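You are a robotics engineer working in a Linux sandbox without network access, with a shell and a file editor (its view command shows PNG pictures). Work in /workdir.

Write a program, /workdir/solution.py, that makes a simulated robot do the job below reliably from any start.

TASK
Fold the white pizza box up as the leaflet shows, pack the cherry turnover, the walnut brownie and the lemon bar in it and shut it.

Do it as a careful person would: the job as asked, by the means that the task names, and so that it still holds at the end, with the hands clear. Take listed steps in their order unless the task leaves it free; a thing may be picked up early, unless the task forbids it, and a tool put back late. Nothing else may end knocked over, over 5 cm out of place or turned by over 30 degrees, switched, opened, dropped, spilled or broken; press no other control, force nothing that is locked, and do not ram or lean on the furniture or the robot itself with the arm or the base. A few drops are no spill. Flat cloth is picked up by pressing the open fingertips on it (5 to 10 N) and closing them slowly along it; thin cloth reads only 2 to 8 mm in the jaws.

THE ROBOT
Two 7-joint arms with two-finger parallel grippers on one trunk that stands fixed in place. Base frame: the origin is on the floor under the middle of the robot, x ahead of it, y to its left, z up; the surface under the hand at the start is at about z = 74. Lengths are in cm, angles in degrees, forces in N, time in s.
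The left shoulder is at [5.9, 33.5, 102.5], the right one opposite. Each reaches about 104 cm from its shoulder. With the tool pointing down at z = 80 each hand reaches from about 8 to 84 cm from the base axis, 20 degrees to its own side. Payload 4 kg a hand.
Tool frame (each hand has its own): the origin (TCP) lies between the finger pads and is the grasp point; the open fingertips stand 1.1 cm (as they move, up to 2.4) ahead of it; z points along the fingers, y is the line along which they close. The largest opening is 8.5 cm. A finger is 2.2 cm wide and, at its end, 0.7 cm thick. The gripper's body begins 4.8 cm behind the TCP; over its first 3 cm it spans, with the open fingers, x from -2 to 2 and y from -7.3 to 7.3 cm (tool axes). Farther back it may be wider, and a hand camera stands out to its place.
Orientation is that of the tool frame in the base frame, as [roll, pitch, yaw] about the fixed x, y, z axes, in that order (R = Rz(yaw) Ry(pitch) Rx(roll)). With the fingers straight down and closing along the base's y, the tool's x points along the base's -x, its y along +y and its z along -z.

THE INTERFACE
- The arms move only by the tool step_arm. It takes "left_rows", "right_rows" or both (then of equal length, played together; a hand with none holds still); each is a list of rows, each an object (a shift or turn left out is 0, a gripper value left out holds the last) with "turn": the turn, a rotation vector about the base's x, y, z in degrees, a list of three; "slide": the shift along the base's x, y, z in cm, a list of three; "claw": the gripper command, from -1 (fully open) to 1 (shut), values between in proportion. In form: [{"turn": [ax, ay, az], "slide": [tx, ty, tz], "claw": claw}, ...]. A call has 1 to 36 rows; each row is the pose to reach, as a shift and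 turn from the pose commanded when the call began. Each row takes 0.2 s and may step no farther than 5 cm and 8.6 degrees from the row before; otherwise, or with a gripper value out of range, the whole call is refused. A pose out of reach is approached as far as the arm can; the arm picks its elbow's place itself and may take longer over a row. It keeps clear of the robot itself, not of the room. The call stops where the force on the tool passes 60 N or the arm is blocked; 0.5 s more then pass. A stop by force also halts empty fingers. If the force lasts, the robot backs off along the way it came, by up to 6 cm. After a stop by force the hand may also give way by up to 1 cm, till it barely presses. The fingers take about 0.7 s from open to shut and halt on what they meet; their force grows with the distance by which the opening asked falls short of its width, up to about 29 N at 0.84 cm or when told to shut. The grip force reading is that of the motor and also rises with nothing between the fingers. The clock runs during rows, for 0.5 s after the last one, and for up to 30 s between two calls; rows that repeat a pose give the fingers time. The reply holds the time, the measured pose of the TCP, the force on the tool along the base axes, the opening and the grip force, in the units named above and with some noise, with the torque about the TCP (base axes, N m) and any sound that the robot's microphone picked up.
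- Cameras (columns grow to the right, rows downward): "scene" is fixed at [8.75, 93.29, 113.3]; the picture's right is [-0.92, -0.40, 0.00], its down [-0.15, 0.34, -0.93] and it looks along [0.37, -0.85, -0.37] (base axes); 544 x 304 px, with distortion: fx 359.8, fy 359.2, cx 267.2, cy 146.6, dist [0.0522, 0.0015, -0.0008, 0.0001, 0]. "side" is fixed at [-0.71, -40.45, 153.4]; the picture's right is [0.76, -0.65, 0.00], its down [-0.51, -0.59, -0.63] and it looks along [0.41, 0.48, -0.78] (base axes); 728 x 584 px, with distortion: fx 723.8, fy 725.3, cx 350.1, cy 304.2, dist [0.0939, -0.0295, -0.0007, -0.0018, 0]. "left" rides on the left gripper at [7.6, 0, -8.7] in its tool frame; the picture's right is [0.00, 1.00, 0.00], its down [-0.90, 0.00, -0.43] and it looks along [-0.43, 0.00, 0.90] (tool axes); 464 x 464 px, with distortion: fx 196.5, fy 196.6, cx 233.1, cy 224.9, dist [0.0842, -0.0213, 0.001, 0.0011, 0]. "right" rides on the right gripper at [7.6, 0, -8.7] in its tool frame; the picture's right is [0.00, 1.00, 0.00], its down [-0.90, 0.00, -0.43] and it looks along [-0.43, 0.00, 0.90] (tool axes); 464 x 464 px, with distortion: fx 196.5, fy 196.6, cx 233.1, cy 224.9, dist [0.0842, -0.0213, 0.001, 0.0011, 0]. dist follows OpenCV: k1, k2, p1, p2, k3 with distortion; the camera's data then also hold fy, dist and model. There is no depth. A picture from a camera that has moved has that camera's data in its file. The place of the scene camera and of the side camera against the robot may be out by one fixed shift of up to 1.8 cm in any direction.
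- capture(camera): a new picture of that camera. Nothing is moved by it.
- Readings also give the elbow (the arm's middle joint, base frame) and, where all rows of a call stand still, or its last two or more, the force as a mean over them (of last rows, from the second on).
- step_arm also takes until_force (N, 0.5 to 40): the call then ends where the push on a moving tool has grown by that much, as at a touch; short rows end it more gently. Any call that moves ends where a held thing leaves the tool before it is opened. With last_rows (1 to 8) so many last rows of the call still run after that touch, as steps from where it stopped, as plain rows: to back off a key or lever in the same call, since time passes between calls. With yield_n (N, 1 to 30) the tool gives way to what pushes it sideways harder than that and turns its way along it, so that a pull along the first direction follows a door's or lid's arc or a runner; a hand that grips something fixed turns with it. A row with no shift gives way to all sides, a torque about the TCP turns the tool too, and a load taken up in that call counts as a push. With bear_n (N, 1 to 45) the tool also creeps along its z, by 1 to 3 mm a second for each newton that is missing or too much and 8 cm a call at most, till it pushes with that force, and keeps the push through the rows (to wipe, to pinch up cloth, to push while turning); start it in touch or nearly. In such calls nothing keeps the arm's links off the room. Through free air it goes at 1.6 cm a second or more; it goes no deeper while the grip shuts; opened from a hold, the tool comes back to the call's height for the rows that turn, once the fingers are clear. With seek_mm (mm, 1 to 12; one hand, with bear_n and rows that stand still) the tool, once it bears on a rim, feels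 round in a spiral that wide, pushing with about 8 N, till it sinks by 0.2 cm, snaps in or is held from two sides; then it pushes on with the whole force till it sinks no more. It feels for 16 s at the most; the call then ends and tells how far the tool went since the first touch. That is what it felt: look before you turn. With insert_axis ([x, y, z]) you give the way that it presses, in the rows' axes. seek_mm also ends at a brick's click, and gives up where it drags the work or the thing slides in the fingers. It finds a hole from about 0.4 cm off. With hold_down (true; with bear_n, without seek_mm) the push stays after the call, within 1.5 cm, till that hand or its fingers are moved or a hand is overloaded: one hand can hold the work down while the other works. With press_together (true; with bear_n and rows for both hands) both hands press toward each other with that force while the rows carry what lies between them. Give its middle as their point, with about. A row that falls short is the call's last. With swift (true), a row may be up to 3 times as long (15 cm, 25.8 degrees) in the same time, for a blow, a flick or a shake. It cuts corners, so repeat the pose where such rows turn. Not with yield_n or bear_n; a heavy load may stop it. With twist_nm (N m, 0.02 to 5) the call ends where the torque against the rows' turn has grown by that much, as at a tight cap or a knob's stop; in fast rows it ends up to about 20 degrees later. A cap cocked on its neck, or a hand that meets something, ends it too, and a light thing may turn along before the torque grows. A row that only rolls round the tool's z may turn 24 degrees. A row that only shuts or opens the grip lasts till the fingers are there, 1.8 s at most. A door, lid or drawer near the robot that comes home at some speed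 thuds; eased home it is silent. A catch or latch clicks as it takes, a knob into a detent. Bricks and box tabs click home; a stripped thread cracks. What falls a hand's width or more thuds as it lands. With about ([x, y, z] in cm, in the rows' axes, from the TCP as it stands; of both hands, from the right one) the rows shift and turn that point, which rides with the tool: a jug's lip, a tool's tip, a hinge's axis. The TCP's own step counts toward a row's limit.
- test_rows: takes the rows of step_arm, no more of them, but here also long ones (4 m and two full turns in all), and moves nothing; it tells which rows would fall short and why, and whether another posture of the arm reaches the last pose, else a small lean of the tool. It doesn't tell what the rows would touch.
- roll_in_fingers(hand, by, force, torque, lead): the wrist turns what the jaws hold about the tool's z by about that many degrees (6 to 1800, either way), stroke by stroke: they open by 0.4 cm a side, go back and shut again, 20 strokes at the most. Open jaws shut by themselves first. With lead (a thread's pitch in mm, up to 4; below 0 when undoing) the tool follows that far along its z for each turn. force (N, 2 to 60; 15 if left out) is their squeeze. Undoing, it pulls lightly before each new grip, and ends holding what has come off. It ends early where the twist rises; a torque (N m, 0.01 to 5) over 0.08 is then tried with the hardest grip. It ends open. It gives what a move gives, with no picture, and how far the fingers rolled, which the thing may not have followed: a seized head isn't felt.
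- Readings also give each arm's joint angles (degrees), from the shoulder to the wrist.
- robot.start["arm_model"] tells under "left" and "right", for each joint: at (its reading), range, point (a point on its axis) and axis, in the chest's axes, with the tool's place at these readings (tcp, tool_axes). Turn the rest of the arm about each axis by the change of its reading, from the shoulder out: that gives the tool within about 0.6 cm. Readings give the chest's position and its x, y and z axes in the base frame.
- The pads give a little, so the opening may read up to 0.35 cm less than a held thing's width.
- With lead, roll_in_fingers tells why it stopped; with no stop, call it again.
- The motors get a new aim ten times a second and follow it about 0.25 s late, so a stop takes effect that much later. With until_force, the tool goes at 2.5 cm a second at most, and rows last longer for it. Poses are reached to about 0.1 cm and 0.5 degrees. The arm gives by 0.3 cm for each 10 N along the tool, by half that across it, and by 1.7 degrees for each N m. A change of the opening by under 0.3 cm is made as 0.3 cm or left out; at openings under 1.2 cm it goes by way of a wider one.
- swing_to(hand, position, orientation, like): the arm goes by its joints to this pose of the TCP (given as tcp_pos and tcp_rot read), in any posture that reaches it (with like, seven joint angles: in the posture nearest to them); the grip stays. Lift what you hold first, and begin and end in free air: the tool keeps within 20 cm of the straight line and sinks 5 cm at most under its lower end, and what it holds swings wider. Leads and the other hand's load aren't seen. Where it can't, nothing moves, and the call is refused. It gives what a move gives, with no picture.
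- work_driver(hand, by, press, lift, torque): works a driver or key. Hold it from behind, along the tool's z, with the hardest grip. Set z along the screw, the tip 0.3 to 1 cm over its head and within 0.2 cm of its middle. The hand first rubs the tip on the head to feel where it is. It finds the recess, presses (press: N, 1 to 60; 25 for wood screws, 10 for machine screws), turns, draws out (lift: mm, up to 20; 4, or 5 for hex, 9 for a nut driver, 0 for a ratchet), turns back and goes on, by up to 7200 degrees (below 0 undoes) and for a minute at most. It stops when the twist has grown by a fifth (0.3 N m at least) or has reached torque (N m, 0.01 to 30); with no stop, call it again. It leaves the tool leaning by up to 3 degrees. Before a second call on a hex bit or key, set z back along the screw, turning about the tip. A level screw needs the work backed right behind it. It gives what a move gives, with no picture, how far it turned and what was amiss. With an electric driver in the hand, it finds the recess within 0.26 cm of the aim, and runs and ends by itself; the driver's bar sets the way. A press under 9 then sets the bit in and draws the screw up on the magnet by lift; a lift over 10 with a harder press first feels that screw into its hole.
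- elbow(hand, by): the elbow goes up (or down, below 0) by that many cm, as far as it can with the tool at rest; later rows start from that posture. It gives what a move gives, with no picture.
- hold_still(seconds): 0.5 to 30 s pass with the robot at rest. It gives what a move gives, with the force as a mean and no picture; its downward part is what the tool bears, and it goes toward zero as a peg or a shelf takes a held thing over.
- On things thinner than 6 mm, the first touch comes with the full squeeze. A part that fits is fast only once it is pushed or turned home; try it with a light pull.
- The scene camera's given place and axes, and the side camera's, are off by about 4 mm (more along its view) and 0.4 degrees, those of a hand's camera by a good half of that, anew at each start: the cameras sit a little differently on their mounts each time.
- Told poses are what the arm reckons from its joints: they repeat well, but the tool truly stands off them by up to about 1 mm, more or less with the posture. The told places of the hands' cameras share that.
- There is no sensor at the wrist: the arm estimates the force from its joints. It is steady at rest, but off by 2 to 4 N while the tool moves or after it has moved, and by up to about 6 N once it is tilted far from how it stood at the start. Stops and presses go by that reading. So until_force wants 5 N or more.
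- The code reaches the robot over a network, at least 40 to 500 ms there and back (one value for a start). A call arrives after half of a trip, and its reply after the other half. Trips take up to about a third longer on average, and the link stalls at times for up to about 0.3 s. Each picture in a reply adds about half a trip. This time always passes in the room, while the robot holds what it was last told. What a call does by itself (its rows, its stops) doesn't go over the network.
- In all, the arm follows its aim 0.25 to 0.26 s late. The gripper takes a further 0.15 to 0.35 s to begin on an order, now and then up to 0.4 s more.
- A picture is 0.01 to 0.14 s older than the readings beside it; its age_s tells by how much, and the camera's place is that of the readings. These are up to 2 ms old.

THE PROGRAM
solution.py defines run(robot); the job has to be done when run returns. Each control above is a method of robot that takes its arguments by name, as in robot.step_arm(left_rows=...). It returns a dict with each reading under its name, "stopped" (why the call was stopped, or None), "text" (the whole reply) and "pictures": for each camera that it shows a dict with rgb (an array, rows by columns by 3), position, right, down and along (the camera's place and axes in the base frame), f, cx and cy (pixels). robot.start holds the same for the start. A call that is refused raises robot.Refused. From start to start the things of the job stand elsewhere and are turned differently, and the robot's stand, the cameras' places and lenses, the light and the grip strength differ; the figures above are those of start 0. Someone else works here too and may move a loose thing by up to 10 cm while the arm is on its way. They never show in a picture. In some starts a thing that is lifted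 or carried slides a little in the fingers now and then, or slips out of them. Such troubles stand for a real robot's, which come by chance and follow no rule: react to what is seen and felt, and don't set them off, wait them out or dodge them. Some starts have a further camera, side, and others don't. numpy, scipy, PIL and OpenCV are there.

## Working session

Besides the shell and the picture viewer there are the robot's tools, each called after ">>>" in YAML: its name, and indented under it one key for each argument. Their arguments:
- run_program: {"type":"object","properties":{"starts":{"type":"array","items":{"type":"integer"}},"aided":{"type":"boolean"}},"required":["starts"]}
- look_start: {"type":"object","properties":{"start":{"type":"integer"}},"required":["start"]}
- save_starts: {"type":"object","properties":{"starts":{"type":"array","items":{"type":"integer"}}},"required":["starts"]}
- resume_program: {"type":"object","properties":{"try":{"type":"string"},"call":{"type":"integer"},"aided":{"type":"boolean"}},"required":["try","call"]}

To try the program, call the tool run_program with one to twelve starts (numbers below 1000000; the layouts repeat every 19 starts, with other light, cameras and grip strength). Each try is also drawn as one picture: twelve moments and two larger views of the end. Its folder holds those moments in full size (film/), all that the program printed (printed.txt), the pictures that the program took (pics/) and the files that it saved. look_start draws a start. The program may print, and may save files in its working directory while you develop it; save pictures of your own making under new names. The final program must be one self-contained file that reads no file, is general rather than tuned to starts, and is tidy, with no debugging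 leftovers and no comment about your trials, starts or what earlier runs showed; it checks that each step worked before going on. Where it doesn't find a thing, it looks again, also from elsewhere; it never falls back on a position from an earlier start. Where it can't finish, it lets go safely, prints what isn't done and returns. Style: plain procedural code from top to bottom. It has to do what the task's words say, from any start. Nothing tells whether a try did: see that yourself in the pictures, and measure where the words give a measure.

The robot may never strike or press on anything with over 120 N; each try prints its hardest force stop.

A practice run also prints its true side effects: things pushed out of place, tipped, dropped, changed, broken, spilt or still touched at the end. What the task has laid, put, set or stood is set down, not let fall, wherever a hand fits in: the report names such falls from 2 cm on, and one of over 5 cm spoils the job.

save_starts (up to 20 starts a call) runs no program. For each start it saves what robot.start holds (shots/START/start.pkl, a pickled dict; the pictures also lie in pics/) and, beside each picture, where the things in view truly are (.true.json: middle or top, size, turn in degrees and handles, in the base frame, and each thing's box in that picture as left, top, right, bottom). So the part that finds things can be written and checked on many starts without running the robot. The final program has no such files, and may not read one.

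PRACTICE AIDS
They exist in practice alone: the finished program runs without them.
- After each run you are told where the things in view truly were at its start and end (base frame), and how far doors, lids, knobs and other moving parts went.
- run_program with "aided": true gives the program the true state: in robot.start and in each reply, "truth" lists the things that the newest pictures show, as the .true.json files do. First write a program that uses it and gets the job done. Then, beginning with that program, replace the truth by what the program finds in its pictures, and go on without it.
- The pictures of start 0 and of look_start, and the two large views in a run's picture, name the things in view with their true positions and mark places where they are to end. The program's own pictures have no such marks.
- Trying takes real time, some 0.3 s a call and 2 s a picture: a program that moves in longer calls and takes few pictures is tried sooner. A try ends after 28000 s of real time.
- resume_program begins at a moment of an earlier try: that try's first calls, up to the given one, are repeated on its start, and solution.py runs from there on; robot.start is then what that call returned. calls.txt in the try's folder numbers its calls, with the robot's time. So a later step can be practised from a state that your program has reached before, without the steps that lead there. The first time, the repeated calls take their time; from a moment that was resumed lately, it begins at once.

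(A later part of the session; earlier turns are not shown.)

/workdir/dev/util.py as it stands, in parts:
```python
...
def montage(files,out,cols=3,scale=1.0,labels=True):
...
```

View /workdir/runs/053_start233/film.png

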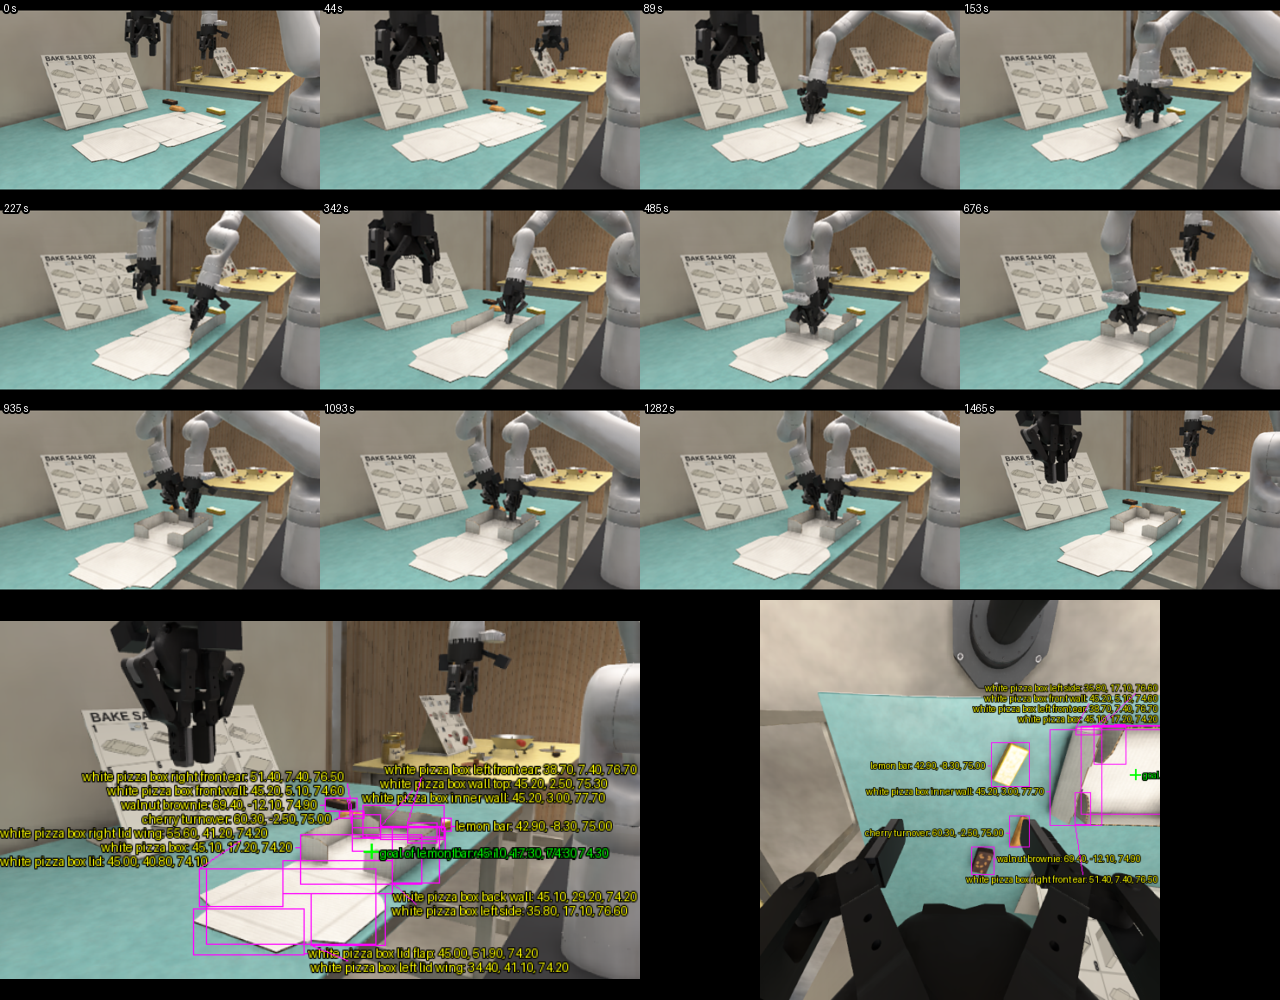

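```bash
cd /workdir; cat dev/p6_fold.py
```

```text
# ---------------------------------------------------------------- holding and moving the box

def press(hand, load):
    """Press straight down with the fingertips, which are just over the card, as hard as asked or as the arm will."""
    tare = force(hand)
    outward = unit((S[hand][0] - SHOULDER[hand]) * [1, 1, 0])
    go(hand, [(S[hand][0] - 0.5 * Z, S[hand][1], None)])
    for want in (load / 2, load, load, load):
        miss = want * Z - (force(hand) - tare)
        shift = -0.05 * miss - 0.02 * (miss[2] * outward + (miss @ outward) * Z)
        shift *= np.clip((3.0 - np.linalg.norm(pushed_back(hand))) / np.linalg.norm(shift), 0, 1)
        go(hand, [(S[hand][0] + shift, S[hand][1], None)], step=0.4)
    S["holder"] = hand
    if force(hand)[2] - tare[2] < 0.4 * load:
        raise Failed("the %s hand bears on nothing" % hand)


def hold(hand, point, R, load, level=0.0):
    """Hold the box down at a point of its floor or lid, or of a part at a higher level."""
    R = in_reach(hand, np.r_[point, level], R)
    hover(hand, point, R, height=level + 10)
    lower(hand, pose(np.r_[point, level + 1], R))
    press(hand, load)


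def release():
    hand, S["holder"] = S["holder"], None
    p = measured(hand)[0]
    go(hand, [(p + 0.1 * Z, S[hand][1], None), (p + Z, S[hand][1], None)], step=0.5)


def best_place(clear, reached):
    """Where the box suits a step best: these areas of its frame clear, these points in reach of an upright hand."""
    def cost(x, y):
        total = abs(x - 46) + 0.6 * abs(y - 8) + 10 * max(0, S["edge"] + 12 - x)
        for x0, x1, y0, y1 in clear:
            total += np.sum(~S["clear"][np.ix_((MAP_X > x + x0) & (MAP_X < x + x1), (MAP_Y > y + y0) & (MAP_Y < y + y1))])
        for hand, point in reached:
            distance = wrist_distance(hand, placed(np.r_[point, 32.5], (x, y, 0)))
            total += 40 * max(0, 26 - distance, distance - 71)
        return total

    best = min(((x, y) for x in range(30, 60) for y in range(4, 34)), key=lambda place: cost(*place))
    good = cost(*S["box"][:2]) < cost(*best) + 3 or np.linalg.norm(S["box"][:2] - best) < 0.7
    return None if good and abs(S["box"][2]) < 4 else np.r_[best, 0.0]


def place_box(clear, reached):
    """Slide the box by its near side to where the next step has room, if it is not there already."""
    target = best_place(clear, reached)
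    if target is None:
        return
    park("left")
    point = np.array([-9.15, -2, 2.4])
    R = in_reach("right", point, tool(-90), farthest=71)
    hover("right", point, R, 4.0)
    lower("right", pose(point, R, 4.0))
    go("right", [pose(point, R)] * 4)
    if not 0.12 < opening("right") < 0.7:
        raise Failed("the near side is not between the fingers")
    start = S["box"]
    go("right", [pose(point, R, frame=start + part * (target - start)) for part in np.linspace(0, 1, 16)[1:]], step=1.0)
    S["box"] = target
    set_opening("right", 3.5)
    hover("right", point, R, 4.0)
    if np.linalg.norm(S["box"][:2] - target[:2]) > 2 or abs(S["box"][2]) > 4:
        raise Failed("the box did not come along")


# ---------------------------------------------------------------- folding

EAR_BACK = -20       # the floor bends a side's ears back as the side is folded over


def inner_face(R, out):
    """From the fingertips' middle to the fingers' narrow face that looks against out, in tool axes."""
    return -np.sign(out @ R[:, 0]) * FACE * X


def behind_panel(crease, out, length, angle, R, under, bite=0.0):
    """The row that has the open fingers' narrow faces behind the edge of a panel that stands at this angle."""
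    cos, sin = np.cos(np.radians(angle)), np.sin(np.radians(angle))
    if angle < 90:
        off, z = length * cos + CARD * sin - bite, length * sin - CARD * cos - under
    else:
        off, z = (length - under) * cos + (CARD - bite) * sin, (length - under) * sin - (CARD - bite) * cos
    return pose(crease + off * out + (CARD + z) * Z, R, OPEN, inner_face(R, out))


def lift_edge(hand, crease, out, length, R, give):
    """Get a flat panel off the table. One finger pushes on its edge and lifts it by friction; then the hand
    swivels so that the other finger, still down at the table, takes it over, and rises with it.
    Returns whether it is felt there, its angle, the hand's sag and how far it aims into the edge."""
    along, half, lift = np.cross(Z, out), OPEN / 2 + 0.35, 0.62
    swivel, roll = 4.0, np.degrees(lift / (2 * half))

    def finger(first):
        return inner_face(R, out) + (1 if first else -1) * np.sign(along @ R[:, 1]) * half * Y

    def at(first, gap, z, swivelled, rolled):
        point = crease + (length + gap) * out + (1 if first else -1) * half * along + z * Z
        return pose(point, rot(Z, swivelled) @ rot(out, rolled) @ rot(along, 1) @ R, OPEN, finger(first))

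    lower(hand, at(True, 0.7, 0.6, swivel, 0))
    go(hand, [at(True, 0.5, -0.17, swivel, -1), at(True, -0.6, -0.17, swivel, -1)], step=0.2)
    bite = np.clip(0.6 + give - pushed_back(hand) @ out, 0.4, 1.3)
    go(hand, [at(True, -bite, -0.17, swivel, -1), at(True, -bite, 0.25, swivel, 0.4 * roll)], step=0.12, turn=1)
    sag = np.clip(0.25 - fingertip(hand, finger(True))[2], -0.3, 0.3)
    go(hand, [at(True, -bite, lift + sag, swivel, roll)], step=0.12, turn=1)
    sag = np.clip(sag + lift - fingertip(hand, finger(True))[2], -0.3, 0.4)
    bite += 0.05
    way = [at(True, -bite, lift + sag, swivel, roll), at(False, -bite, sag, -swivel, roll)]
    for z in np.arange(0.2, 0.45 * length, 0.2):
        left = np.interp(z / length, [0.15, 0.4], [1, 0])
        way.append(at(False, np.sqrt(length ** 2 - (z + lift) ** 2) - length - bite, z + sag, -swivel * left, roll * left))
    go(hand, way[:2], step=0.15, turn=1.3)
    go(hand, way[2:])
    return pushed_back(hand) @ out > 0.4 * give, np.degrees(np.arcsin((z + lift) / length)), sag, bite


def raise_panel(hand, crease, out, length, R, top, give=0.75):
    """Lift a flat panel and bend it up to the angle top; the fingers stay on it.
    A panel that is never felt may stand part way up already, so the last attempt goes on regardless."""
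    edge = crease + length * out
    for attempt in range(4):
        if attempt:
            go(hand, [(S[hand][0] + rot(Z, S["box"][2]) @ (2.0 * out), S[hand][1], None)])
        hover(hand, edge + 0.7 * out, R, OPEN, inner_face(R, out))
        lower(hand, pose(edge + 0.7 * out + 3.2 * Z, R, OPEN, inner_face(R, out)))
        check_room(hand, edge, out)
        felt, start, sag, bite = lift_edge(hand, crease, out, length, R, give + 0.07 * attempt)
        if felt:
            break
    way = []
    for angle in np.linspace(start + 3, top, int((top - start) / 4)):
        p, axes, _ = behind_panel(crease, out, length, angle, R, np.interp(angle, [35, 70], [0.62, 1.0]),
                                  np.interp(angle, [start, 60], [bite, 0.35]))
        way.append((p + np.interp(angle, [35, 90], [sag, 0]) * Z, axes, OPEN))
    go(hand, way)


def fold_panel(hand, name, y, length, R, top):
    """Fold a side, a wing or the flap. Card springs back to 0.6 of the angle it was kept at, so it goes to top."""
    _, (crease_x, _), out, _ = PANELS[name]
    crease, rest = np.array([crease_x, y, 0]), 0.6 * top
    ears = [ear for ear, panel in PANELS.items() if panel[0] == name]
    options = [{name: rest, **dict.fromkeys(ears, EAR_BACK)}, {name: 35}, {name: 0}]
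    expect({}, *options)
    raise_panel(hand, crease, out, length, R, top)
    aim = top
    for _ in range(3):
        touch = fingertip(hand, inner_face(R, out)) - crease - CARD * Z
        angle = np.degrees(np.arctan2(touch[2], touch @ out) + np.arcsin(CARD / np.hypot(touch[2], touch @ out)))
        if angle > top - 1.5:
            break
        aim += min(top - angle, 8)
        go(hand, [behind_panel(crease, out, length, aim, R, 1.0, 0.35)], step=0.2)
    wait(25)
    go(hand, [behind_panel(crease, out, length, a, R, 1.0) for a in np.arange(top, rest - 30, -8)])
    expect(*options)
    travel(hand, pose(crease + (length + 0.7) * out + 15 * Z, R, OPEN, inner_face(R, out)))
    likeliest(take(hand))
    if S["creases"][name] != rest:
        raise Failed("the %s does not stand" % name)
    release()


def fold_near_side():
    """The left hand folds a side that lies well to the left, so that the arms do not cross."""
    wrist = placed([-15.5, 0, 32.5], S["box"])
    if wrist[1] > 16 and wrist_distance("left", wrist) > 28:
        hold("right", (3, 0), tool(-180, 20, -70), 35)
        fold_panel("left", "near side", 0, 4.82, tool(0), 148)
    else:
        hold("left", (4, 0), tool(180, 15, 45), 35)
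        fold_panel("right", "near side", 0, 4.82, tool(0), 148)


BLANK_AREAS = [(-13.5, 15.5, -17, 34), (-10.5, 10.5, -24.5, -17)]


def fold_far_side():
    place_box(BLANK_AREAS + [(0, 23, -6, 6)], [("left", (16, 0))])
    park("left")
    hold("right", (-4, 0), tool(0, 15, -135), 35)
    fold_panel("left", "far side", 0, 4.82, tool(180), 148)


def fold_ear(hand, sign, way_y, R, top):
    """Swing an ear in with the shut fingers, which stand behind it like a post.
    They push low down, or the side would tip and wedge the ear against the floor."""
    corner = np.array([sign * 9.15, way_y * 9.3, 1.5])
    R = in_reach(hand, corner + 2 * sign * X, R, farthest=72)

    def post(angle, over=0.0):
        turn = rot(Z, sign * way_y * angle)
        along, behind = turn @ (way_y * Y), turn @ (sign * X)
        gap = CARD + FACE * abs(behind @ R[:, 0]) + 1.3 * abs(behind @ R[:, 1])
        return pose(corner + 3.8 * along + gap * behind + (over + np.interp(angle, [-42, -15], [0.9, 0])) * Z, R)

    travel(hand, post(-42, 6), 10)
    lower(hand, post(-42))
    go(hand, [post(angle) for angle in np.linspace(-42, top, 24)])
    wait(10)
    go(hand, [post(angle) for angle in np.linspace(top, 55, 9)])


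def fold_ears(hand, end, R, top):
    """Fold in both ears at one end, and once more any that is then seen to stick out."""
    way_y, rest = 1 if end == "back" else -1, 0.58 * top
    names = {sign: "%s%s ear" % (side, end) for sign, side in SIDE.items()}
    angles = (rest, 20, EAR_BACK)
    expect({}, *({names[-1]: a, names[1]: b} for a in angles for b in angles))
    point = np.array([0, way_y * 14, 14])
    hover(hand, point, in_reach(hand, point, R), OPEN, height=14)
    out = list(names)
    for _ in range(3):
        for sign in out:
            fold_ear(hand, sign, way_y, R, top)
            S["creases"][names[sign]] = rest
        hover(hand, point, in_reach(hand, point, R), OPEN, height=14)
        out = [sign for sign in names if S["creases"][names[sign]] != rest]
        if not out:
            return
    raise Failed("one of the %s ears is not folded in" % end)


def place_for_walls():
    place_box(BLANK_AREAS + [(0, 16, -15, 15)], [("left", (-13, 12)), ("right", (11, -12))])


def fold_back_ears():
    place_for_walls()
    park("left")
    hold("right", (0, -5), tool(-270, 20, -90), 25)
    fold_ears("left", "back", tool(270), 165)
    release()


def hold_behind_front():
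    if S["holder"] != "left":
        place_for_walls()
        park("right")
        hold("left", (0, 5), tool(270, 20, 90), 35)


def fold_front_ears():
    hold_behind_front()
    fold_ears("right", "front", tool(-270), 146)


def raise_front():
    """Stand the front wall up and bend its inner part over, which then springs half way back."""
    hold_behind_front()
    R = tool(-270)
    raise_panel("right", np.array([0, -9.65, 0]), -Y, 10.22, R, 88, give=0.55)
    expect(dict(front=50, rim=30, inner=5), dict(front=0, rim=0, inner=0))
    over = [pose([0, -9.35, 4.94] + rot(X, -angle) @ [0, -CARD, 4.2], R, OPEN, inner_face(R, -Y))
            for angle in np.arange(5, 86, 5)]
    go("right", over)
    go("right", over[::-2] + [pose([0, -16, 10.5], R, OPEN, inner_face(R, -Y))])
    travel("right", pose([0, -20, 14], R, OPEN))
    likeliest(take("right"))
    if S["creases"]["front"] == 0:
        raise Failed("the front wall is still flat")


def outer_finger(y, z, tilt, width=4.0):
    """The right hand astride the front wall, with the outer finger's pad at this place."""
    return pose([0, y, z], tool(0, tilt, -90), width, -width / 2 * Y)


def roll_inner_wall():
    """Push the front wall upright with one finger while the other rolls the inner wall down behind it.
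    That finger goes on past the wall's edge, to push it home from low down."""
    hold_behind_front()
    travel("right", outer_finger(-18, 3.4, 50), 16)
    go("right", [outer_finger(-9.6, 3.8, 50)], step=0.6)
    go("right", [outer_finger(-9.5, z, tilt) for z, tilt in ((3.0, 30), (2.5, 15), (2.3, 0), (0.75, 0))], step=0.4, turn=3)
    go("right", [outer_finger(-9.5, 0.75, 0, width) for width in (3.4, 2.8, 2.2, 1.6) for _ in range(4)])


def pinch_wall():
    """Pinch the inner wall no harder than it takes to bring its tabs over their slots."""
    for width in (0.85, 0.5, 0.15):
        go("right", [outer_finger(-9.7, 1.0, 0, 0.85)[:2] + (width,)] * 7)
        if opening("right") < 1.02:
            return


def press_tabs_home():
    """The left hand presses on the wall's top, and the right one eases its pinch so that the tabs can sink."""
    R = tool(180, 20, 30)
    go("left", [pose([3, 4, 9], tool(270, 20, 90)), pose([7, -2, 8], tool(225, 25, 45)), pose([7, -9.25, 8], R)])
    for attempt in range(3):
        if attempt:
            pinch_wall()
        lower("left", pose([7, -9.25, 6.3], R))
        press("left", 50)
        set_opening("right", 1.6)
        release()
        if S["clicks"] >= 2:
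            break
    go("left", [pose([7, -9.25, 9], R), pose([7, 4, 12], R)])
    set_opening("right", 4.5)
    travel("right", pose([0, -9.3, 12], tool(0), 4.5))


def lock_front():
    """The wall counts as locked once its tabs are heard to click and it is seen to stand. Its top is then pressed flat."""
    locked, sprung = dict(front=90, rim=88, inner=92), dict(front=53, rim=54, inner=42)
    if S["clicks"] < 2:
        roll_inner_wall()
        pinch_wall()
        expect(sprung, locked)
        release()
        press_tabs_home()
    expect(locked if S["clicks"] else sprung, locked, sprung)
    park("left")
    look_over("right", -6, tool(0))
    if not S["clicks"] or S["creases"]["front"] != 90:
        S["clicks"] = 0
        raise Failed("the front wall's tabs have not caught")
    park("right")
    hold("left", (-4, -9.25), tool(270), 52, level=5.1)
    release()


BOX_AREAS = [(-13.5, 10.5, -12.5, 41)]


def fold_far_wing():
    place_box(BOX_AREAS + [(0, 22, 19, 31)], [("left", (15, 25))])
    park("left")
    hold("right", (-2.5, 24.5), tool(0, 20, -110), 35)
    fold_panel("left", "far wing", 25, 4.12, tool(180), 146)


def fold_near_wing():
    place_box(BOX_AREAS, [("left", (-14.7, 25))])
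    park("left")
    hold("right", (2.5, 24.5), tool(-180, 20, -70), 35)
    fold_panel("left", "near wing", 25, 4.12, tool(0), 146)


def fold_flap():
    park("left")
    hold("right", (0, 19.5), tool(0, 15, -110), 35)
    fold_panel("left", "flap", 32.8, 3.9, tool(270), 136)
```

```bash
cd /workdir; ls runs/053_start233/pics | grep png | tr '\n' ' '; echo; sed -n 335,470p runs/053_start233/calls.txt | cut -c1-220; cat dev/util.py | head -60
```

```text
000_left.png 000_right.png 000_scene.png 000_side.png 010_left.png 014_left.png 018_left.png 024_right.png 028_right.png 032_right.png 038_right.png 050_left.png 054_left.png 071_left.png 078_right.png 086_right.png 091_right.png 102_left.png 105_left.png 122_left.png 128_right.png 136_right.png 141_right.png 151_left.png 167_left.png 172_left.png 182_right.png 197_right.png 200_right.png 203_right.png 216_right.png 267_right.png 277_left.png 280_left.png 338_right.png 348_right.png 356_right.png 360_left.png 363_left.png 366_left.png 419_right.png 422_right.png 425_right.png 435_right.png 442_right.png 447_left.png 494_right.png 505_right.png 512_right.png 516_left.png 564_right.png 574_right.png 581_right.png 586_left.png 633_right.png 
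335 923.7 s step_arm
336 927.6 s step_arm
337 929.3 s step_arm
338 930.4 s step_arm
339 932.0 s step_arm
340 934.1 s step_arm
341 935.5 s step_arm
342 936.5 s step_arm
343 939.5 s step_arm
344 942.1 s step_arm
345 944.9 s step_arm
346 946.1 s step_arm
347 947.2 s step_arm
348 948.7 s step_arm
349 950.8 s step_arm
350 952.2 s step_arm
351 953.3 s step_arm
352 955.4 s step_arm
353 957.5 s step_arm
354 959.9 s step_arm
355 961.8 s step_arm
356 963.0 s step_arm
357 964.7 s step_arm
358 966.8 s step_arm
359 968.5 s step_arm
360 969.7 s step_arm
361 971.8 s step_arm
362 973.9 s step_arm
363 975.7 s step_arm
364 978.0 s step_arm
365 980.2 s step_arm
366 982.1 s step_arm
367 985.6 s step_arm
368 987.1 s step_arm
369 988.5 s hold_still
370 988.9 s capture
371 991.2 s step_arm
372 992.6 s hold_still
373 993.0 s capture
374 995.3 s step_arm
375 996.7 s hold_still
376 997.1 s capture
377 1000.2 s step_arm
378 1002.1 s step_arm
379 1003.8 s step_arm
380 1005.5 s step_arm
381 1007.0 s step_arm
382 1010.5 s step_arm
383 1012.1 s step_arm
384 1019.4 s step_arm
385 1020.8 s hold_still
386 1021.3 s capture
387 1026.1 s step_arm
388 1027.9 s step_arm
389 1031.7 s step_arm
390 1034.0 s step_arm
391 1035.7 s step_arm
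392 1037.1 s hold_still
393 1037.5 s capture
394 1041.7 s step_arm
395 1048.3 s step_arm
396 1049.7 s hold_still
397 1050.2 s capture
398 1055.3 s step_arm
399 1056.4 s step_arm
400 1057.7 s step_arm
401 1059.2 s step_arm
402 1060.3 s step_arm
403 1061.3 s step_arm
404 1067.3 s step_arm
405 1071.3 s step_arm
406 1076.4 s step_arm
407 1080.5 s step_arm
408 1082.8 s step_arm
409 1084.9 s step_arm
410 1088.8 s step_arm
411 1090.5 s step_arm
412 1091.5 s step_arm
413 1093.2 s step_arm
414 1095.3 s step_arm
415 1096.8 s step_arm
416 1098.0 s step_arm
417 1100.1 s step_arm
418 1102.8 s step_arm
419 1105.3 s step_arm
420 1106.8 s step_arm
421 1107.8 s step_arm
422 1109.5 s step_arm
423 1111.8 s step_arm
424 1113.0 s step_arm
425 1114.1 s step_arm
426 1116.0 s step_arm
427 1118.7 s step_arm
428 1121.4 s step_arm
429 1122.9 s step_arm
430 1123.9 s step_arm
431 1125.6 s step_arm
432 1127.9 s step_arm
433 1129.4 s step_arm
434 1130.5 s step_arm
435 1132.6 s step_arm
436 1135.2 s step_arm
437 1137.5 s step_arm
438 1139.9 s step_arm
439 1141.6 s step_arm
440 1145.2 s step_arm
441 1146.7 s step_arm
442 1148.1 s hold_still
443 1148.5 s capture
444 1151.5 s step_arm
445 1153.4 s step_arm
446 1155.1 s step_arm
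447 1157.0 s step_arm
448 1158.5 s step_arm
449 1161.7 s step_arm
450 1163.4 s step_arm
451 1169.3 s step_arm
452 1170.7 s hold_still
453 1171.0 s capture
454 1176.0 s step_arm
455 1177.7 s step_arm
456 1181.6 s step_arm
457 1183.9 s step_arm
458 1186.1 s step_arm
459 1187.5 s hold_still
460 1187.8 s capture
461 1192.1 s step_arm
462 1198.9 s step_arm
463 1200.3 s hold_still
464 1200.7 s capture
465 1205.7 s step_arm
466 1206.8 s step_arm
467 1208.1 s step_arm
468 1209.6 s step_arm
469 1210.7 s step_arm
470 1211.7 s step_arm
import cv2,numpy as np,glob,pickle,json,sys
def montage(files,out,cols=3,scale=1.0,labels=True):
    ims=[]
    for f in files:
        im=cv2.imread(f) if isinstance(f,str) else f
        im=cv2.resize(im,None,fx=scale,fy=scale,interpolation=cv2.INTER_CUBIC if scale>1 else cv2.INTER_AREA)
        if labels and isinstance(f,str): cv2.putText(im,f.split('/')[-1][:-4],(4,16),0,0.55,(0,0,255),2)
        ims.append(im)
    H=max(i.shape[0] for i in ims);W=max(i.shape[1] for i in ims)
    ims=[cv2.copyMakeBorder(i,0,H-i.shape[0],0,W-i.shape[1],0) for i in ims]
    while len(ims)%cols: ims.append(ims[0]*0)
    cv2.imwrite(out,np.vstack([np.hstack(ims[i:i+cols]) for i in range(0,len(ims),cols)]))
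def project(pic,P):
    P=np.asarray(P,float); d=P-np.asarray(pic['position'])
    z=d@np.asarray(pic['along']); x=d@np.asarray(pic['right'])/z; y=d@np.asarray(pic['down'])/z
    k1,k2,p1,p2,k3=pic['dist']; r2=x*x+y*y; g=1+k1*r2+k2*r2*r2+k3*r2**3
    u=x*g+2*p1*x*y+p2*(r2+2*x*x); v=y*g+p1*(r2+2*y*y)+2*p2*x*y
    uv=np.stack([pic['f']*u+pic['cx'],pic['fy']*v+pic['cy']],-1)
    uv[(z<=0)|(r2>2.6)]=-1e4
    return uv
def ortho(pic,c,yaw,xr,yr,res,z):
    a=np.radians(yaw); xs=np.arange(xr[0],xr[1],res); ys=np.arange(yr[0],yr[1],res)
    X,Y=np.meshgrid(xs,ys,indexing='ij')
    P=np.stack([c[0]+X*np.cos(a)-Y*np.sin(a),c[1]+X*np.sin(a)+Y*np.cos(a),X*0+z],-1)
    uv=project(pic,P).astype(np.float32)
    return cv2.remap(pic['rgb'][...,::-1].copy(),uv[...,0],uv[...,1],cv2.INTER_CUBIC)
def loadpic(png):
    p=json.load(open(png[:-4]+'.json')); p['rgb']=cv2.imread(png)[...,::-1].copy(); return p
```

```bash
cd /workdir; python3 -c "
import sys; sys.path.insert(0,'dev')
from util import *
d='runs/053_start233/pics/'
montage([d+n+'.png' for n in ['182_right','197_right','200_right','203_right','216_right','267_right','338_right','348_right','356_right']],'/tmp/m.png',3,1.0)
"; grep -n capture runs/053_start233/calls.txt | tr '\n' ';' | cut -c1-2500; ls runs/053_start233/film
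```

```text
7:7 28.6 s capture;10:10 34.5 s capture;13:13 40.5 s capture;17:17 49.9 s capture;20:20 55.8 s capture;23:23 61.8 s capture;28:28 78.1 s capture;37:37 99.7 s capture;40:40 105.5 s capture;53:53 160.4 s capture;58:58 177.4 s capture;65:65 193.7 s capture;69:69 204.9 s capture;78:78 227.0 s capture;81:81 232.8 s capture;95:95 288.8 s capture;100:100 306.0 s capture;107:107 322.3 s capture;112:112 336.7 s capture;121:121 355.9 s capture;134:134 410.3 s capture;139:139 421.1 s capture;148:148 436.7 s capture;161:161 491.8 s capture;164:164 496.7 s capture;167:167 502.5 s capture;179:179 533.5 s capture;226:226 640.9 s capture;236:236 663.2 s capture;239:239 667.1 s capture;293:293 815.0 s capture;303:303 837.6 s capture;310:310 854.2 s capture;314:314 866.6 s capture;317:317 870.7 s capture;320:320 874.9 s capture;370:370 988.9 s capture;373:373 993.0 s capture;376:376 997.1 s capture;386:386 1021.3 s capture;393:393 1037.5 s capture;397:397 1050.2 s capture;443:443 1148.5 s capture;453:453 1171.0 s capture;460:460 1187.8 s capture;464:464 1200.7 s capture;510:510 1301.9 s capture;520:520 1324.1 s capture;527:527 1340.2 s capture;531:531 1352.8 s capture;577:577 1451.7 s capture;
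00_0s.png
01_44s.png
02_89s.png
03_153s.png
04_227s.png
05_342s.png
06_485s.png
07_676s.png
08_935s.png
09_1093s.png
10_1282s.png
11_1465s.png
```

View /tmp/m.png

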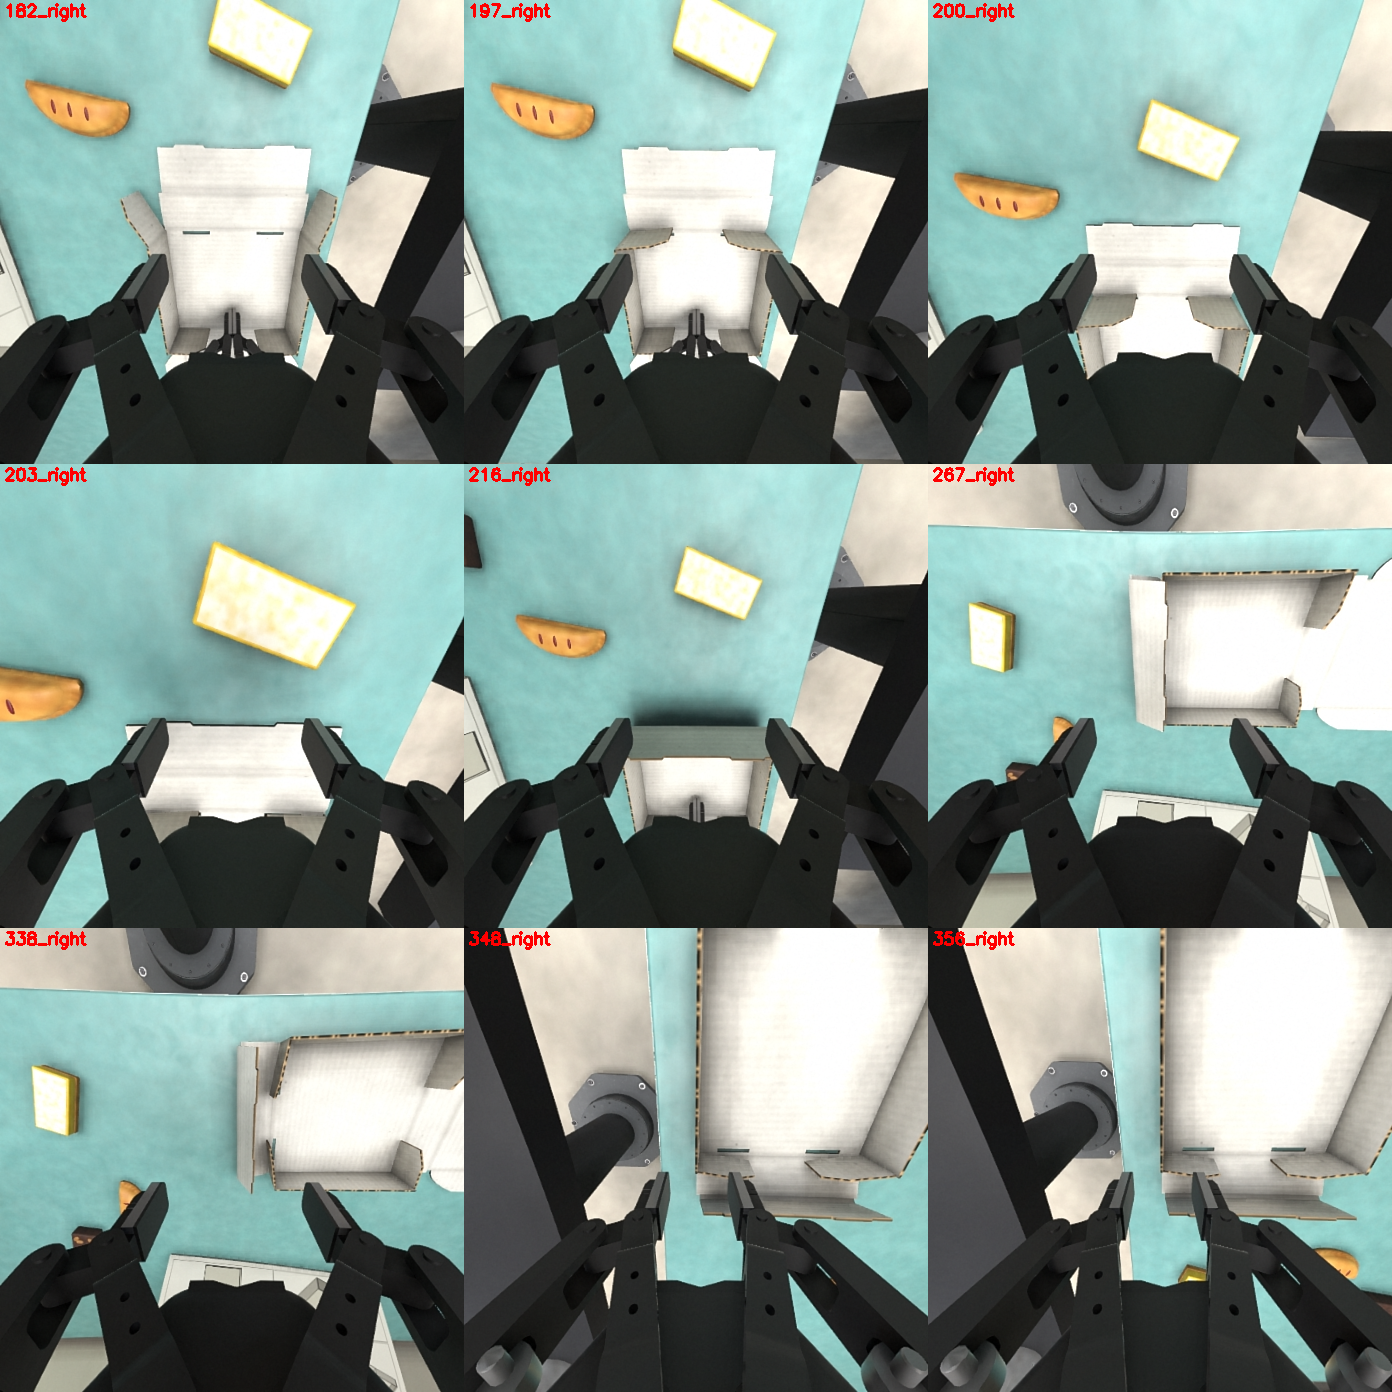

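```bash
cd /workdir; cat dev/harness.py; cat dev/mk.py
```

```text
# ======== dev harness ========
import pickle, base64, zlib, traceback, sys
np.set_printoptions(precision=2, suppress=True, linewidth=200)
TRUTH = {}
import builtins
def print(*a, **k):
    with open("log.txt", "a") as f: builtins.print(*a, file=f, **k)
    if str(a[0]).startswith(("!!", "Not done", "While")): builtins.print(str(a[0])[:150])
class Proxy:
    def __init__(self, robot): self.r = robot; self.start = robot.start; self.Refused = robot.Refused
    def __getattr__(self, name):
        f = getattr(self.r, name)
        def call(**kw):
            r = f(**kw)
            if name == "capture":
                TRUTH["fresh"] = set()
                for t in r.get("truth") or []:
                    n = t["name"].replace("white pizza box ", ""); TRUTH[n] = t; TRUTH["fresh"].add(n)
            for line in r.get("text", "").split("\n"):
                if "heard" in line or "out of reach" in line: print("   >> t=%d" % r["time_s"], line[:170])
            if r.get("stopped"): print("   >> t=%d STOP" % r["time_s"], r["stopped"][:110], "L", r["left_force"], "R", r["right_force"])
            return r
        return call
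_take = take
def take(camera):
    v = _take(camera); TRUTH["n"] = TRUTH.get("n", 0) + 1
    pickle.dump(dict(position=v["position"], camera=camera, truth={n: TRUTH[n] for n in TRUTH["fresh"]}, **{n: S.get(n) for n in ("box", "creases", "mount", "edge")}), open("view%03d.pkl" % TRUTH["n"], "wb"))
    return v
def angles():
    return " ".join("%s=%.0f" % ("".join(w[0] for w in n.split()).upper(), TRUTH[n]["now"]) for n in sorted(TRUTH["fresh"]) if abs(TRUTH[n].get("now", 0)) > 1.5)
def box_error(place):
    if "white pizza box" not in TRUTH["fresh"]: return "?"
    b = TRUTH["white pizza box"]; yaw = b["yaw"]
    if "lid" in TRUTH["fresh"] and abs(TRUTH["lid"]["now"]) < 2 and abs(TRUTH.get("back wall", {"now": 0})["now"]) < 2:
        d = np.subtract(TRUTH["lid"]["centre"], b["centre"]); yaw = np.degrees(np.arctan2(-d[0], d[1]))
    return str(place - np.r_[b["centre"][:2], yaw]) + (" tilt %s" % b["tilt"] if b["tilt"] else "")
_fit = fit
def fit(*a):
    r = _fit(*a); TRUTH.setdefault("fits", []).append("%d/%.2f" % (r[1], r[2])); return r
_look = look
def look(hand):
    TRUTH["fits"] = []
    try: r = _look(hand)
    except Failed: print("   look failed", TRUTH["fits"]); raise
    print("   look %s t=%d" % (hand[0], S["reply"]["time_s"]), S["box"], "err", box_error(S["box"]), "moved %.1f" % r[1], ",".join(TRUTH["fits"]), angles()); return r
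_calibrate = calibrate
def calibrate(views):
    _calibrate(views); print("   calibrated err", box_error(S["box"]), "edge", S["edge"], S["mount"])
_press = press
def press(hand, load):
    _press(hand, load); print("   press", hand[0], force(hand), pushed_back(hand), fingertip(hand))
_lift_edge = lift_edge
def lift_edge(hand, crease, out, *a):
    r = _lift_edge(hand, crease, out, *a); print("   lift", np.array(r), "held %.2f" % (pushed_back(hand) @ out)); return r
_best_place = best_place
def best_place(*a):
    r = _best_place(*a); print("   place", r, "edge", S["edge"]); return r
_pastry_in = pastry_in
def pastry_in(view, name, near=None):
    TRUTH["fits"] = []; r = _pastry_in(view, name, near); t = TRUTH.get(name) if name in TRUTH["fresh"] else None
    print("   see", name, r, "true", t and (t["centre"], t["yaw"], t["tilt"]), TRUTH["fits"]); return r
_food_in_box = food_in_box
def food_in_box():
    r = _food_in_box(); print("   inside", r, [(n[:1], TRUTH[n]["centre"], TRUTH[n]["yaw"], TRUTH[n]["tilt"]) for n in PASTRIES if n in TRUTH["fresh"] and n not in S["packed"]]); return r
_carrying = carrying
def carrying():
    r = _carrying()
    if S["load"]: print("   grip reads %.2f %.1f N" % (opening("right"), S["reply"]["right_finger_force"]), r)
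    return r
_check_room = check_room
def check_room(*a):
    before = S["clear"].copy()
    try: _check_room(*a)
    finally:
        if (before != S["clear"]).any(): print("   room: things", np.sum(before != S["clear"]), [(n[:1], TRUTH[n]["centre"]) for n in PASTRIES if n in TRUTH["fresh"]])
_likeliest = likeliest
def likeliest(view):
    before = dict(S["creases"]); _likeliest(view)
    if S["creases"] != before: print("   creases ->", {n: a for n, a in S["creases"].items() if a != before[n]}, angles())
def peek(cam="side"):
    if cam not in S["robot"].start.get("pictures", {cam: 0}) and RESUME is None: cam = "scene"
    S["robot"].capture(camera=cam); b = TRUTH.get("white pizza box")
    print("   peek t=%d" % S["reply"]["time_s"], b and b["centre"], b and b["yaw"], angles(), [(n[:1], TRUTH[n]["centre"], TRUTH[n]["tilt"]) for n in PASTRIES if n in TRUTH["fresh"] and b and np.hypot(*np.subtract(TRUTH[n]["centre"], b["centre"])[:2]) < 12])
def run(robot):
    S.update(robot=Proxy(robot), reply=robot.start, mount={}, creases=dict.fromkeys(PANELS, 0), packed={}, holder=None, load=False, clicks=0, edge=0, clear=np.zeros((len(MAP_X), len(MAP_Y)), bool))
    if "left_tcp_pos" not in robot.start: wait(0.5)
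    for hand in OTHER: S[hand] = measured(hand)
    first = 0
    if RESUME:
        state = pickle.loads(zlib.decompress(base64.b64decode(RESUME))); first = state.pop("k"); S.update(state)
    for k, (title, step) in list(enumerate(STEPS))[first:LAST + 1]:
        wait(0.5); expect({})
        print("== %d %s t=%.1f" % (k, title, S["reply"]["time_s"]))
        pickle.dump({"k": k, "time": S["reply"]["time_s"], **{n: v for n, v in S.items() if n not in ("robot", "reply")}}, open("ck%02d.pkl" % k, "wb"))
        for _ in range(TRIES):
            try:
                step(); break
            except Failed as trouble:
                print("!! While %s: %s. t=%d" % (title, trouble, S["reply"]["time_s"]), [f.name for f in traceback.extract_tb(sys.exc_info()[2])][1:]); peek()
                if TRIES > 1: succeeds(robot, "letting go", let_go)
        else:
            print("Not done"); return
    EXTRA()
    wait(20); peek()
def EXTRA(): pass
#!/usr/bin/env python3
"""mk.py final | mk.py dev [last] [tries] | mk.py resume RUN K [last] [tries]   (+ dev/extra.py if it exists)"""
import sys,glob,pickle,base64,zlib,os
src="".join(open(f).read() for f in sorted(glob.glob('/workdir/dev/p[0-9]_*.py')))
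a=sys.argv[1:]
if a[0]!='final':
    res=None
    if a[0]=='resume':
        n,_,st_=a[1].partition(':'); d=glob.glob('/workdir/runs/%03d_start%s'%(int(n),st_ or '*'))[0]; f=glob.glob(d+'/**/ck%02d.pkl'%int(a[2]),recursive=True)[0]
        st=pickle.load(open(f,'rb')); t=st.pop('time'); res=base64.b64encode(zlib.compress(pickle.dumps(st))).decode()
        calls=[l.split() for l in open(d+'/calls.txt') if l[0].isdigit()]
        c=min((l for l in calls if l[3]=='hold_still'),key=lambda l:abs(float(l[1])-t)); print('resume',os.path.basename(d),'call',c[0],c[1],t); a=a[2:]
    src+=open('/workdir/dev/harness.py').read()+"RESUME=%r\nLAST=%s\nTRIES=%s\n"%(res,a[1] if len(a)>1 else 99,a[2] if len(a)>2 else 1)
    if os.path.exists('/workdir/dev/extra.py'): src+=open('/workdir/dev/extra.py').read()
open('/workdir/solution.py','w').write(src); compile(src,'s','exec')
```

```bash
cd /workdir; cat dev/p1_head.py dev/p2*.py
```

```text
"""Fold the pizza box, pack the three pastries in it and shut it.

Lengths are in cm, angles in degrees. Most places are given in the box frame: its origin is on the
table under the middle of the box's floor, y runs from the front wall to the lid, z is up, and +x is
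the side farther from the robot.
"""
import cv2
import numpy as np
from scipy.optimize import least_squares
from scipy.spatial.transform import Rotation

X, Y, Z = np.eye(3)
TABLE = 74.0
CARD = 0.14          # half the card's thickness
CELL = 0.5           # cell of the table maps
MAP_X, MAP_Y = np.arange(5, 100, CELL), np.arange(-60, 85, CELL)
S = {}               # what the program knows: the robot, its aims, the box's pose and creases


class Failed(Exception):
    pass


def unit(v):
    return np.asarray(v, float) / np.linalg.norm(v)


def rot(axis, angle):
    return Rotation.from_rotvec(unit(axis) * np.radians(angle)).as_matrix()


def turn_between(R0, R1):
    return np.degrees(Rotation.from_matrix(R1 @ R0.T).as_rotvec())


def turned(by, R):
    return Rotation.from_rotvec(np.radians(by)).as_matrix() @ R


def placed(points, place):
    """Points of a thing's own frame in the base frame, for a place (x, y, yaw) on the table."""
    return np.asarray(points, float) @ rot(Z, place[2]).T + [place[0], place[1], TABLE]


# ---------------------------------------------------------------- shapes

def both_ways(half):
    return half + [(-x, y) for x, y in reversed(half)]


# The blank's panels: the panel it hangs on, a point on its crease, its outward way and its outline.
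PANELS = {
    "floor": (None, (0, 0), Y, both_ways([(9.15, -9.65), (9.15, 9.67)])),
    "front": ("floor", (0, -9.65), -Y, both_ways([(9.25, -9.65), (9.25, -14.45)])),
    "rim": ("front", (0, -14.45), -Y, both_ways([(8.9, -14.45), (8.9, -15.11)])),
    "inner": ("rim", (0, -15.11), -Y, both_ways([(8.9, -15.11), (8.55, -19.6), (6.8, -19.8)])),
    "back": ("floor", (0, 9.67), Y, both_ways([(9.15, 9.67), (9.15, 14.48)])),
    "lid": ("back", (0, 14.48), Y, both_ways([(8.85, 14.48), (8.85, 32.8)])),
    "flap": ("lid", (0, 32.8), Y, both_ways([(8.3, 32.8), (7.2, 36.7)])),
}
SIDE = {-1: "near ", 1: "far "}
for sign, side in SIDE.items():
    for part, parent, crease, out, outline in (
            ("side", "floor", (9.15, 0), sign * X, [(9.15, -9.3), (13.97, -9.3), (13.97, 9.3), (9.15, 9.3)]),
            ("front ear", side + "side", (0, -9.3), -Y,
             [(9.4, -9.3), (13.85, -9.3), (13.85, -13.2), (12.8, -15.15), (9.4, -15.15)]),
            ("back ear", side + "side", (0, 9.3), Y, [(9.4, 9.3), (13.85, 9.3), (13.85, 13), (12.8, 14.8), (9.4, 14.8)]),
            ("wing", "lid", (8.7, 0), sign * X,
             [(8.7, 15.2), (9, 15.2), (10.5, 15.9), (11.8, 17.6), (12.82, 19.5), (12.82, 30.6), (8.9, 32.1)])):
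        PANELS[side + part] = (parent, (sign * crease[0], crease[1]), out, [(sign * x, y) for x, y in outline])


def slab(outline, low, high):
    return np.array([(x, y, z) for x, y in outline for z in (low, high)], float)


def bar(length, width, height):
    return slab(both_ways([(length / 2, -width / 2), (length / 2, width / 2)]), 0, height)


TURNOVER = np.vstack([slab(both_ways([(4.6, -1.9), (4.5, -1.1), (3.9, 0.15), (2.9, 1.1), (1.5, 1.72), (0.4, 1.9)]), 0, 0.6),
                      slab(both_ways([(2.2, -0.9), (1.2, 0.3)]), 1.5, 2.0)])
# The pastries: the solid (x is its length), the opening that holds it gently and its place in the box.
PASTRIES = {
    "cherry turnover": (TURNOVER, 3.66, (0, -3.9, 0)),
    "walnut brownie": (bar(7.3, 4.0, 1.7), 3.96, (3.4, 3.4, 90)),
    "lemon bar": (bar(8.1, 4.1, 2.0), 3.82, (-3.4, 3.4, 90)),
}


def on_panel(name, points, creases):
    """Where points of the flat blank that ride on this panel are, with the creases at these angles."""
    points = np.asarray(points, float)
    while name != "floor":
        parent, crease, out, _ = PANELS[name]
        pivot = np.r_[crease, CARD]
        points = (points - pivot) @ rot(np.cross(out, Z), creases.get(name, 0)).T + pivot
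        name = parent
    return points


def box_solids(changed=None):
    creases = {**S["creases"], **(changed or {})}
    return [on_panel(name, slab(panel[3], 0, 2 * CARD), creases) for name, panel in PANELS.items()]
```

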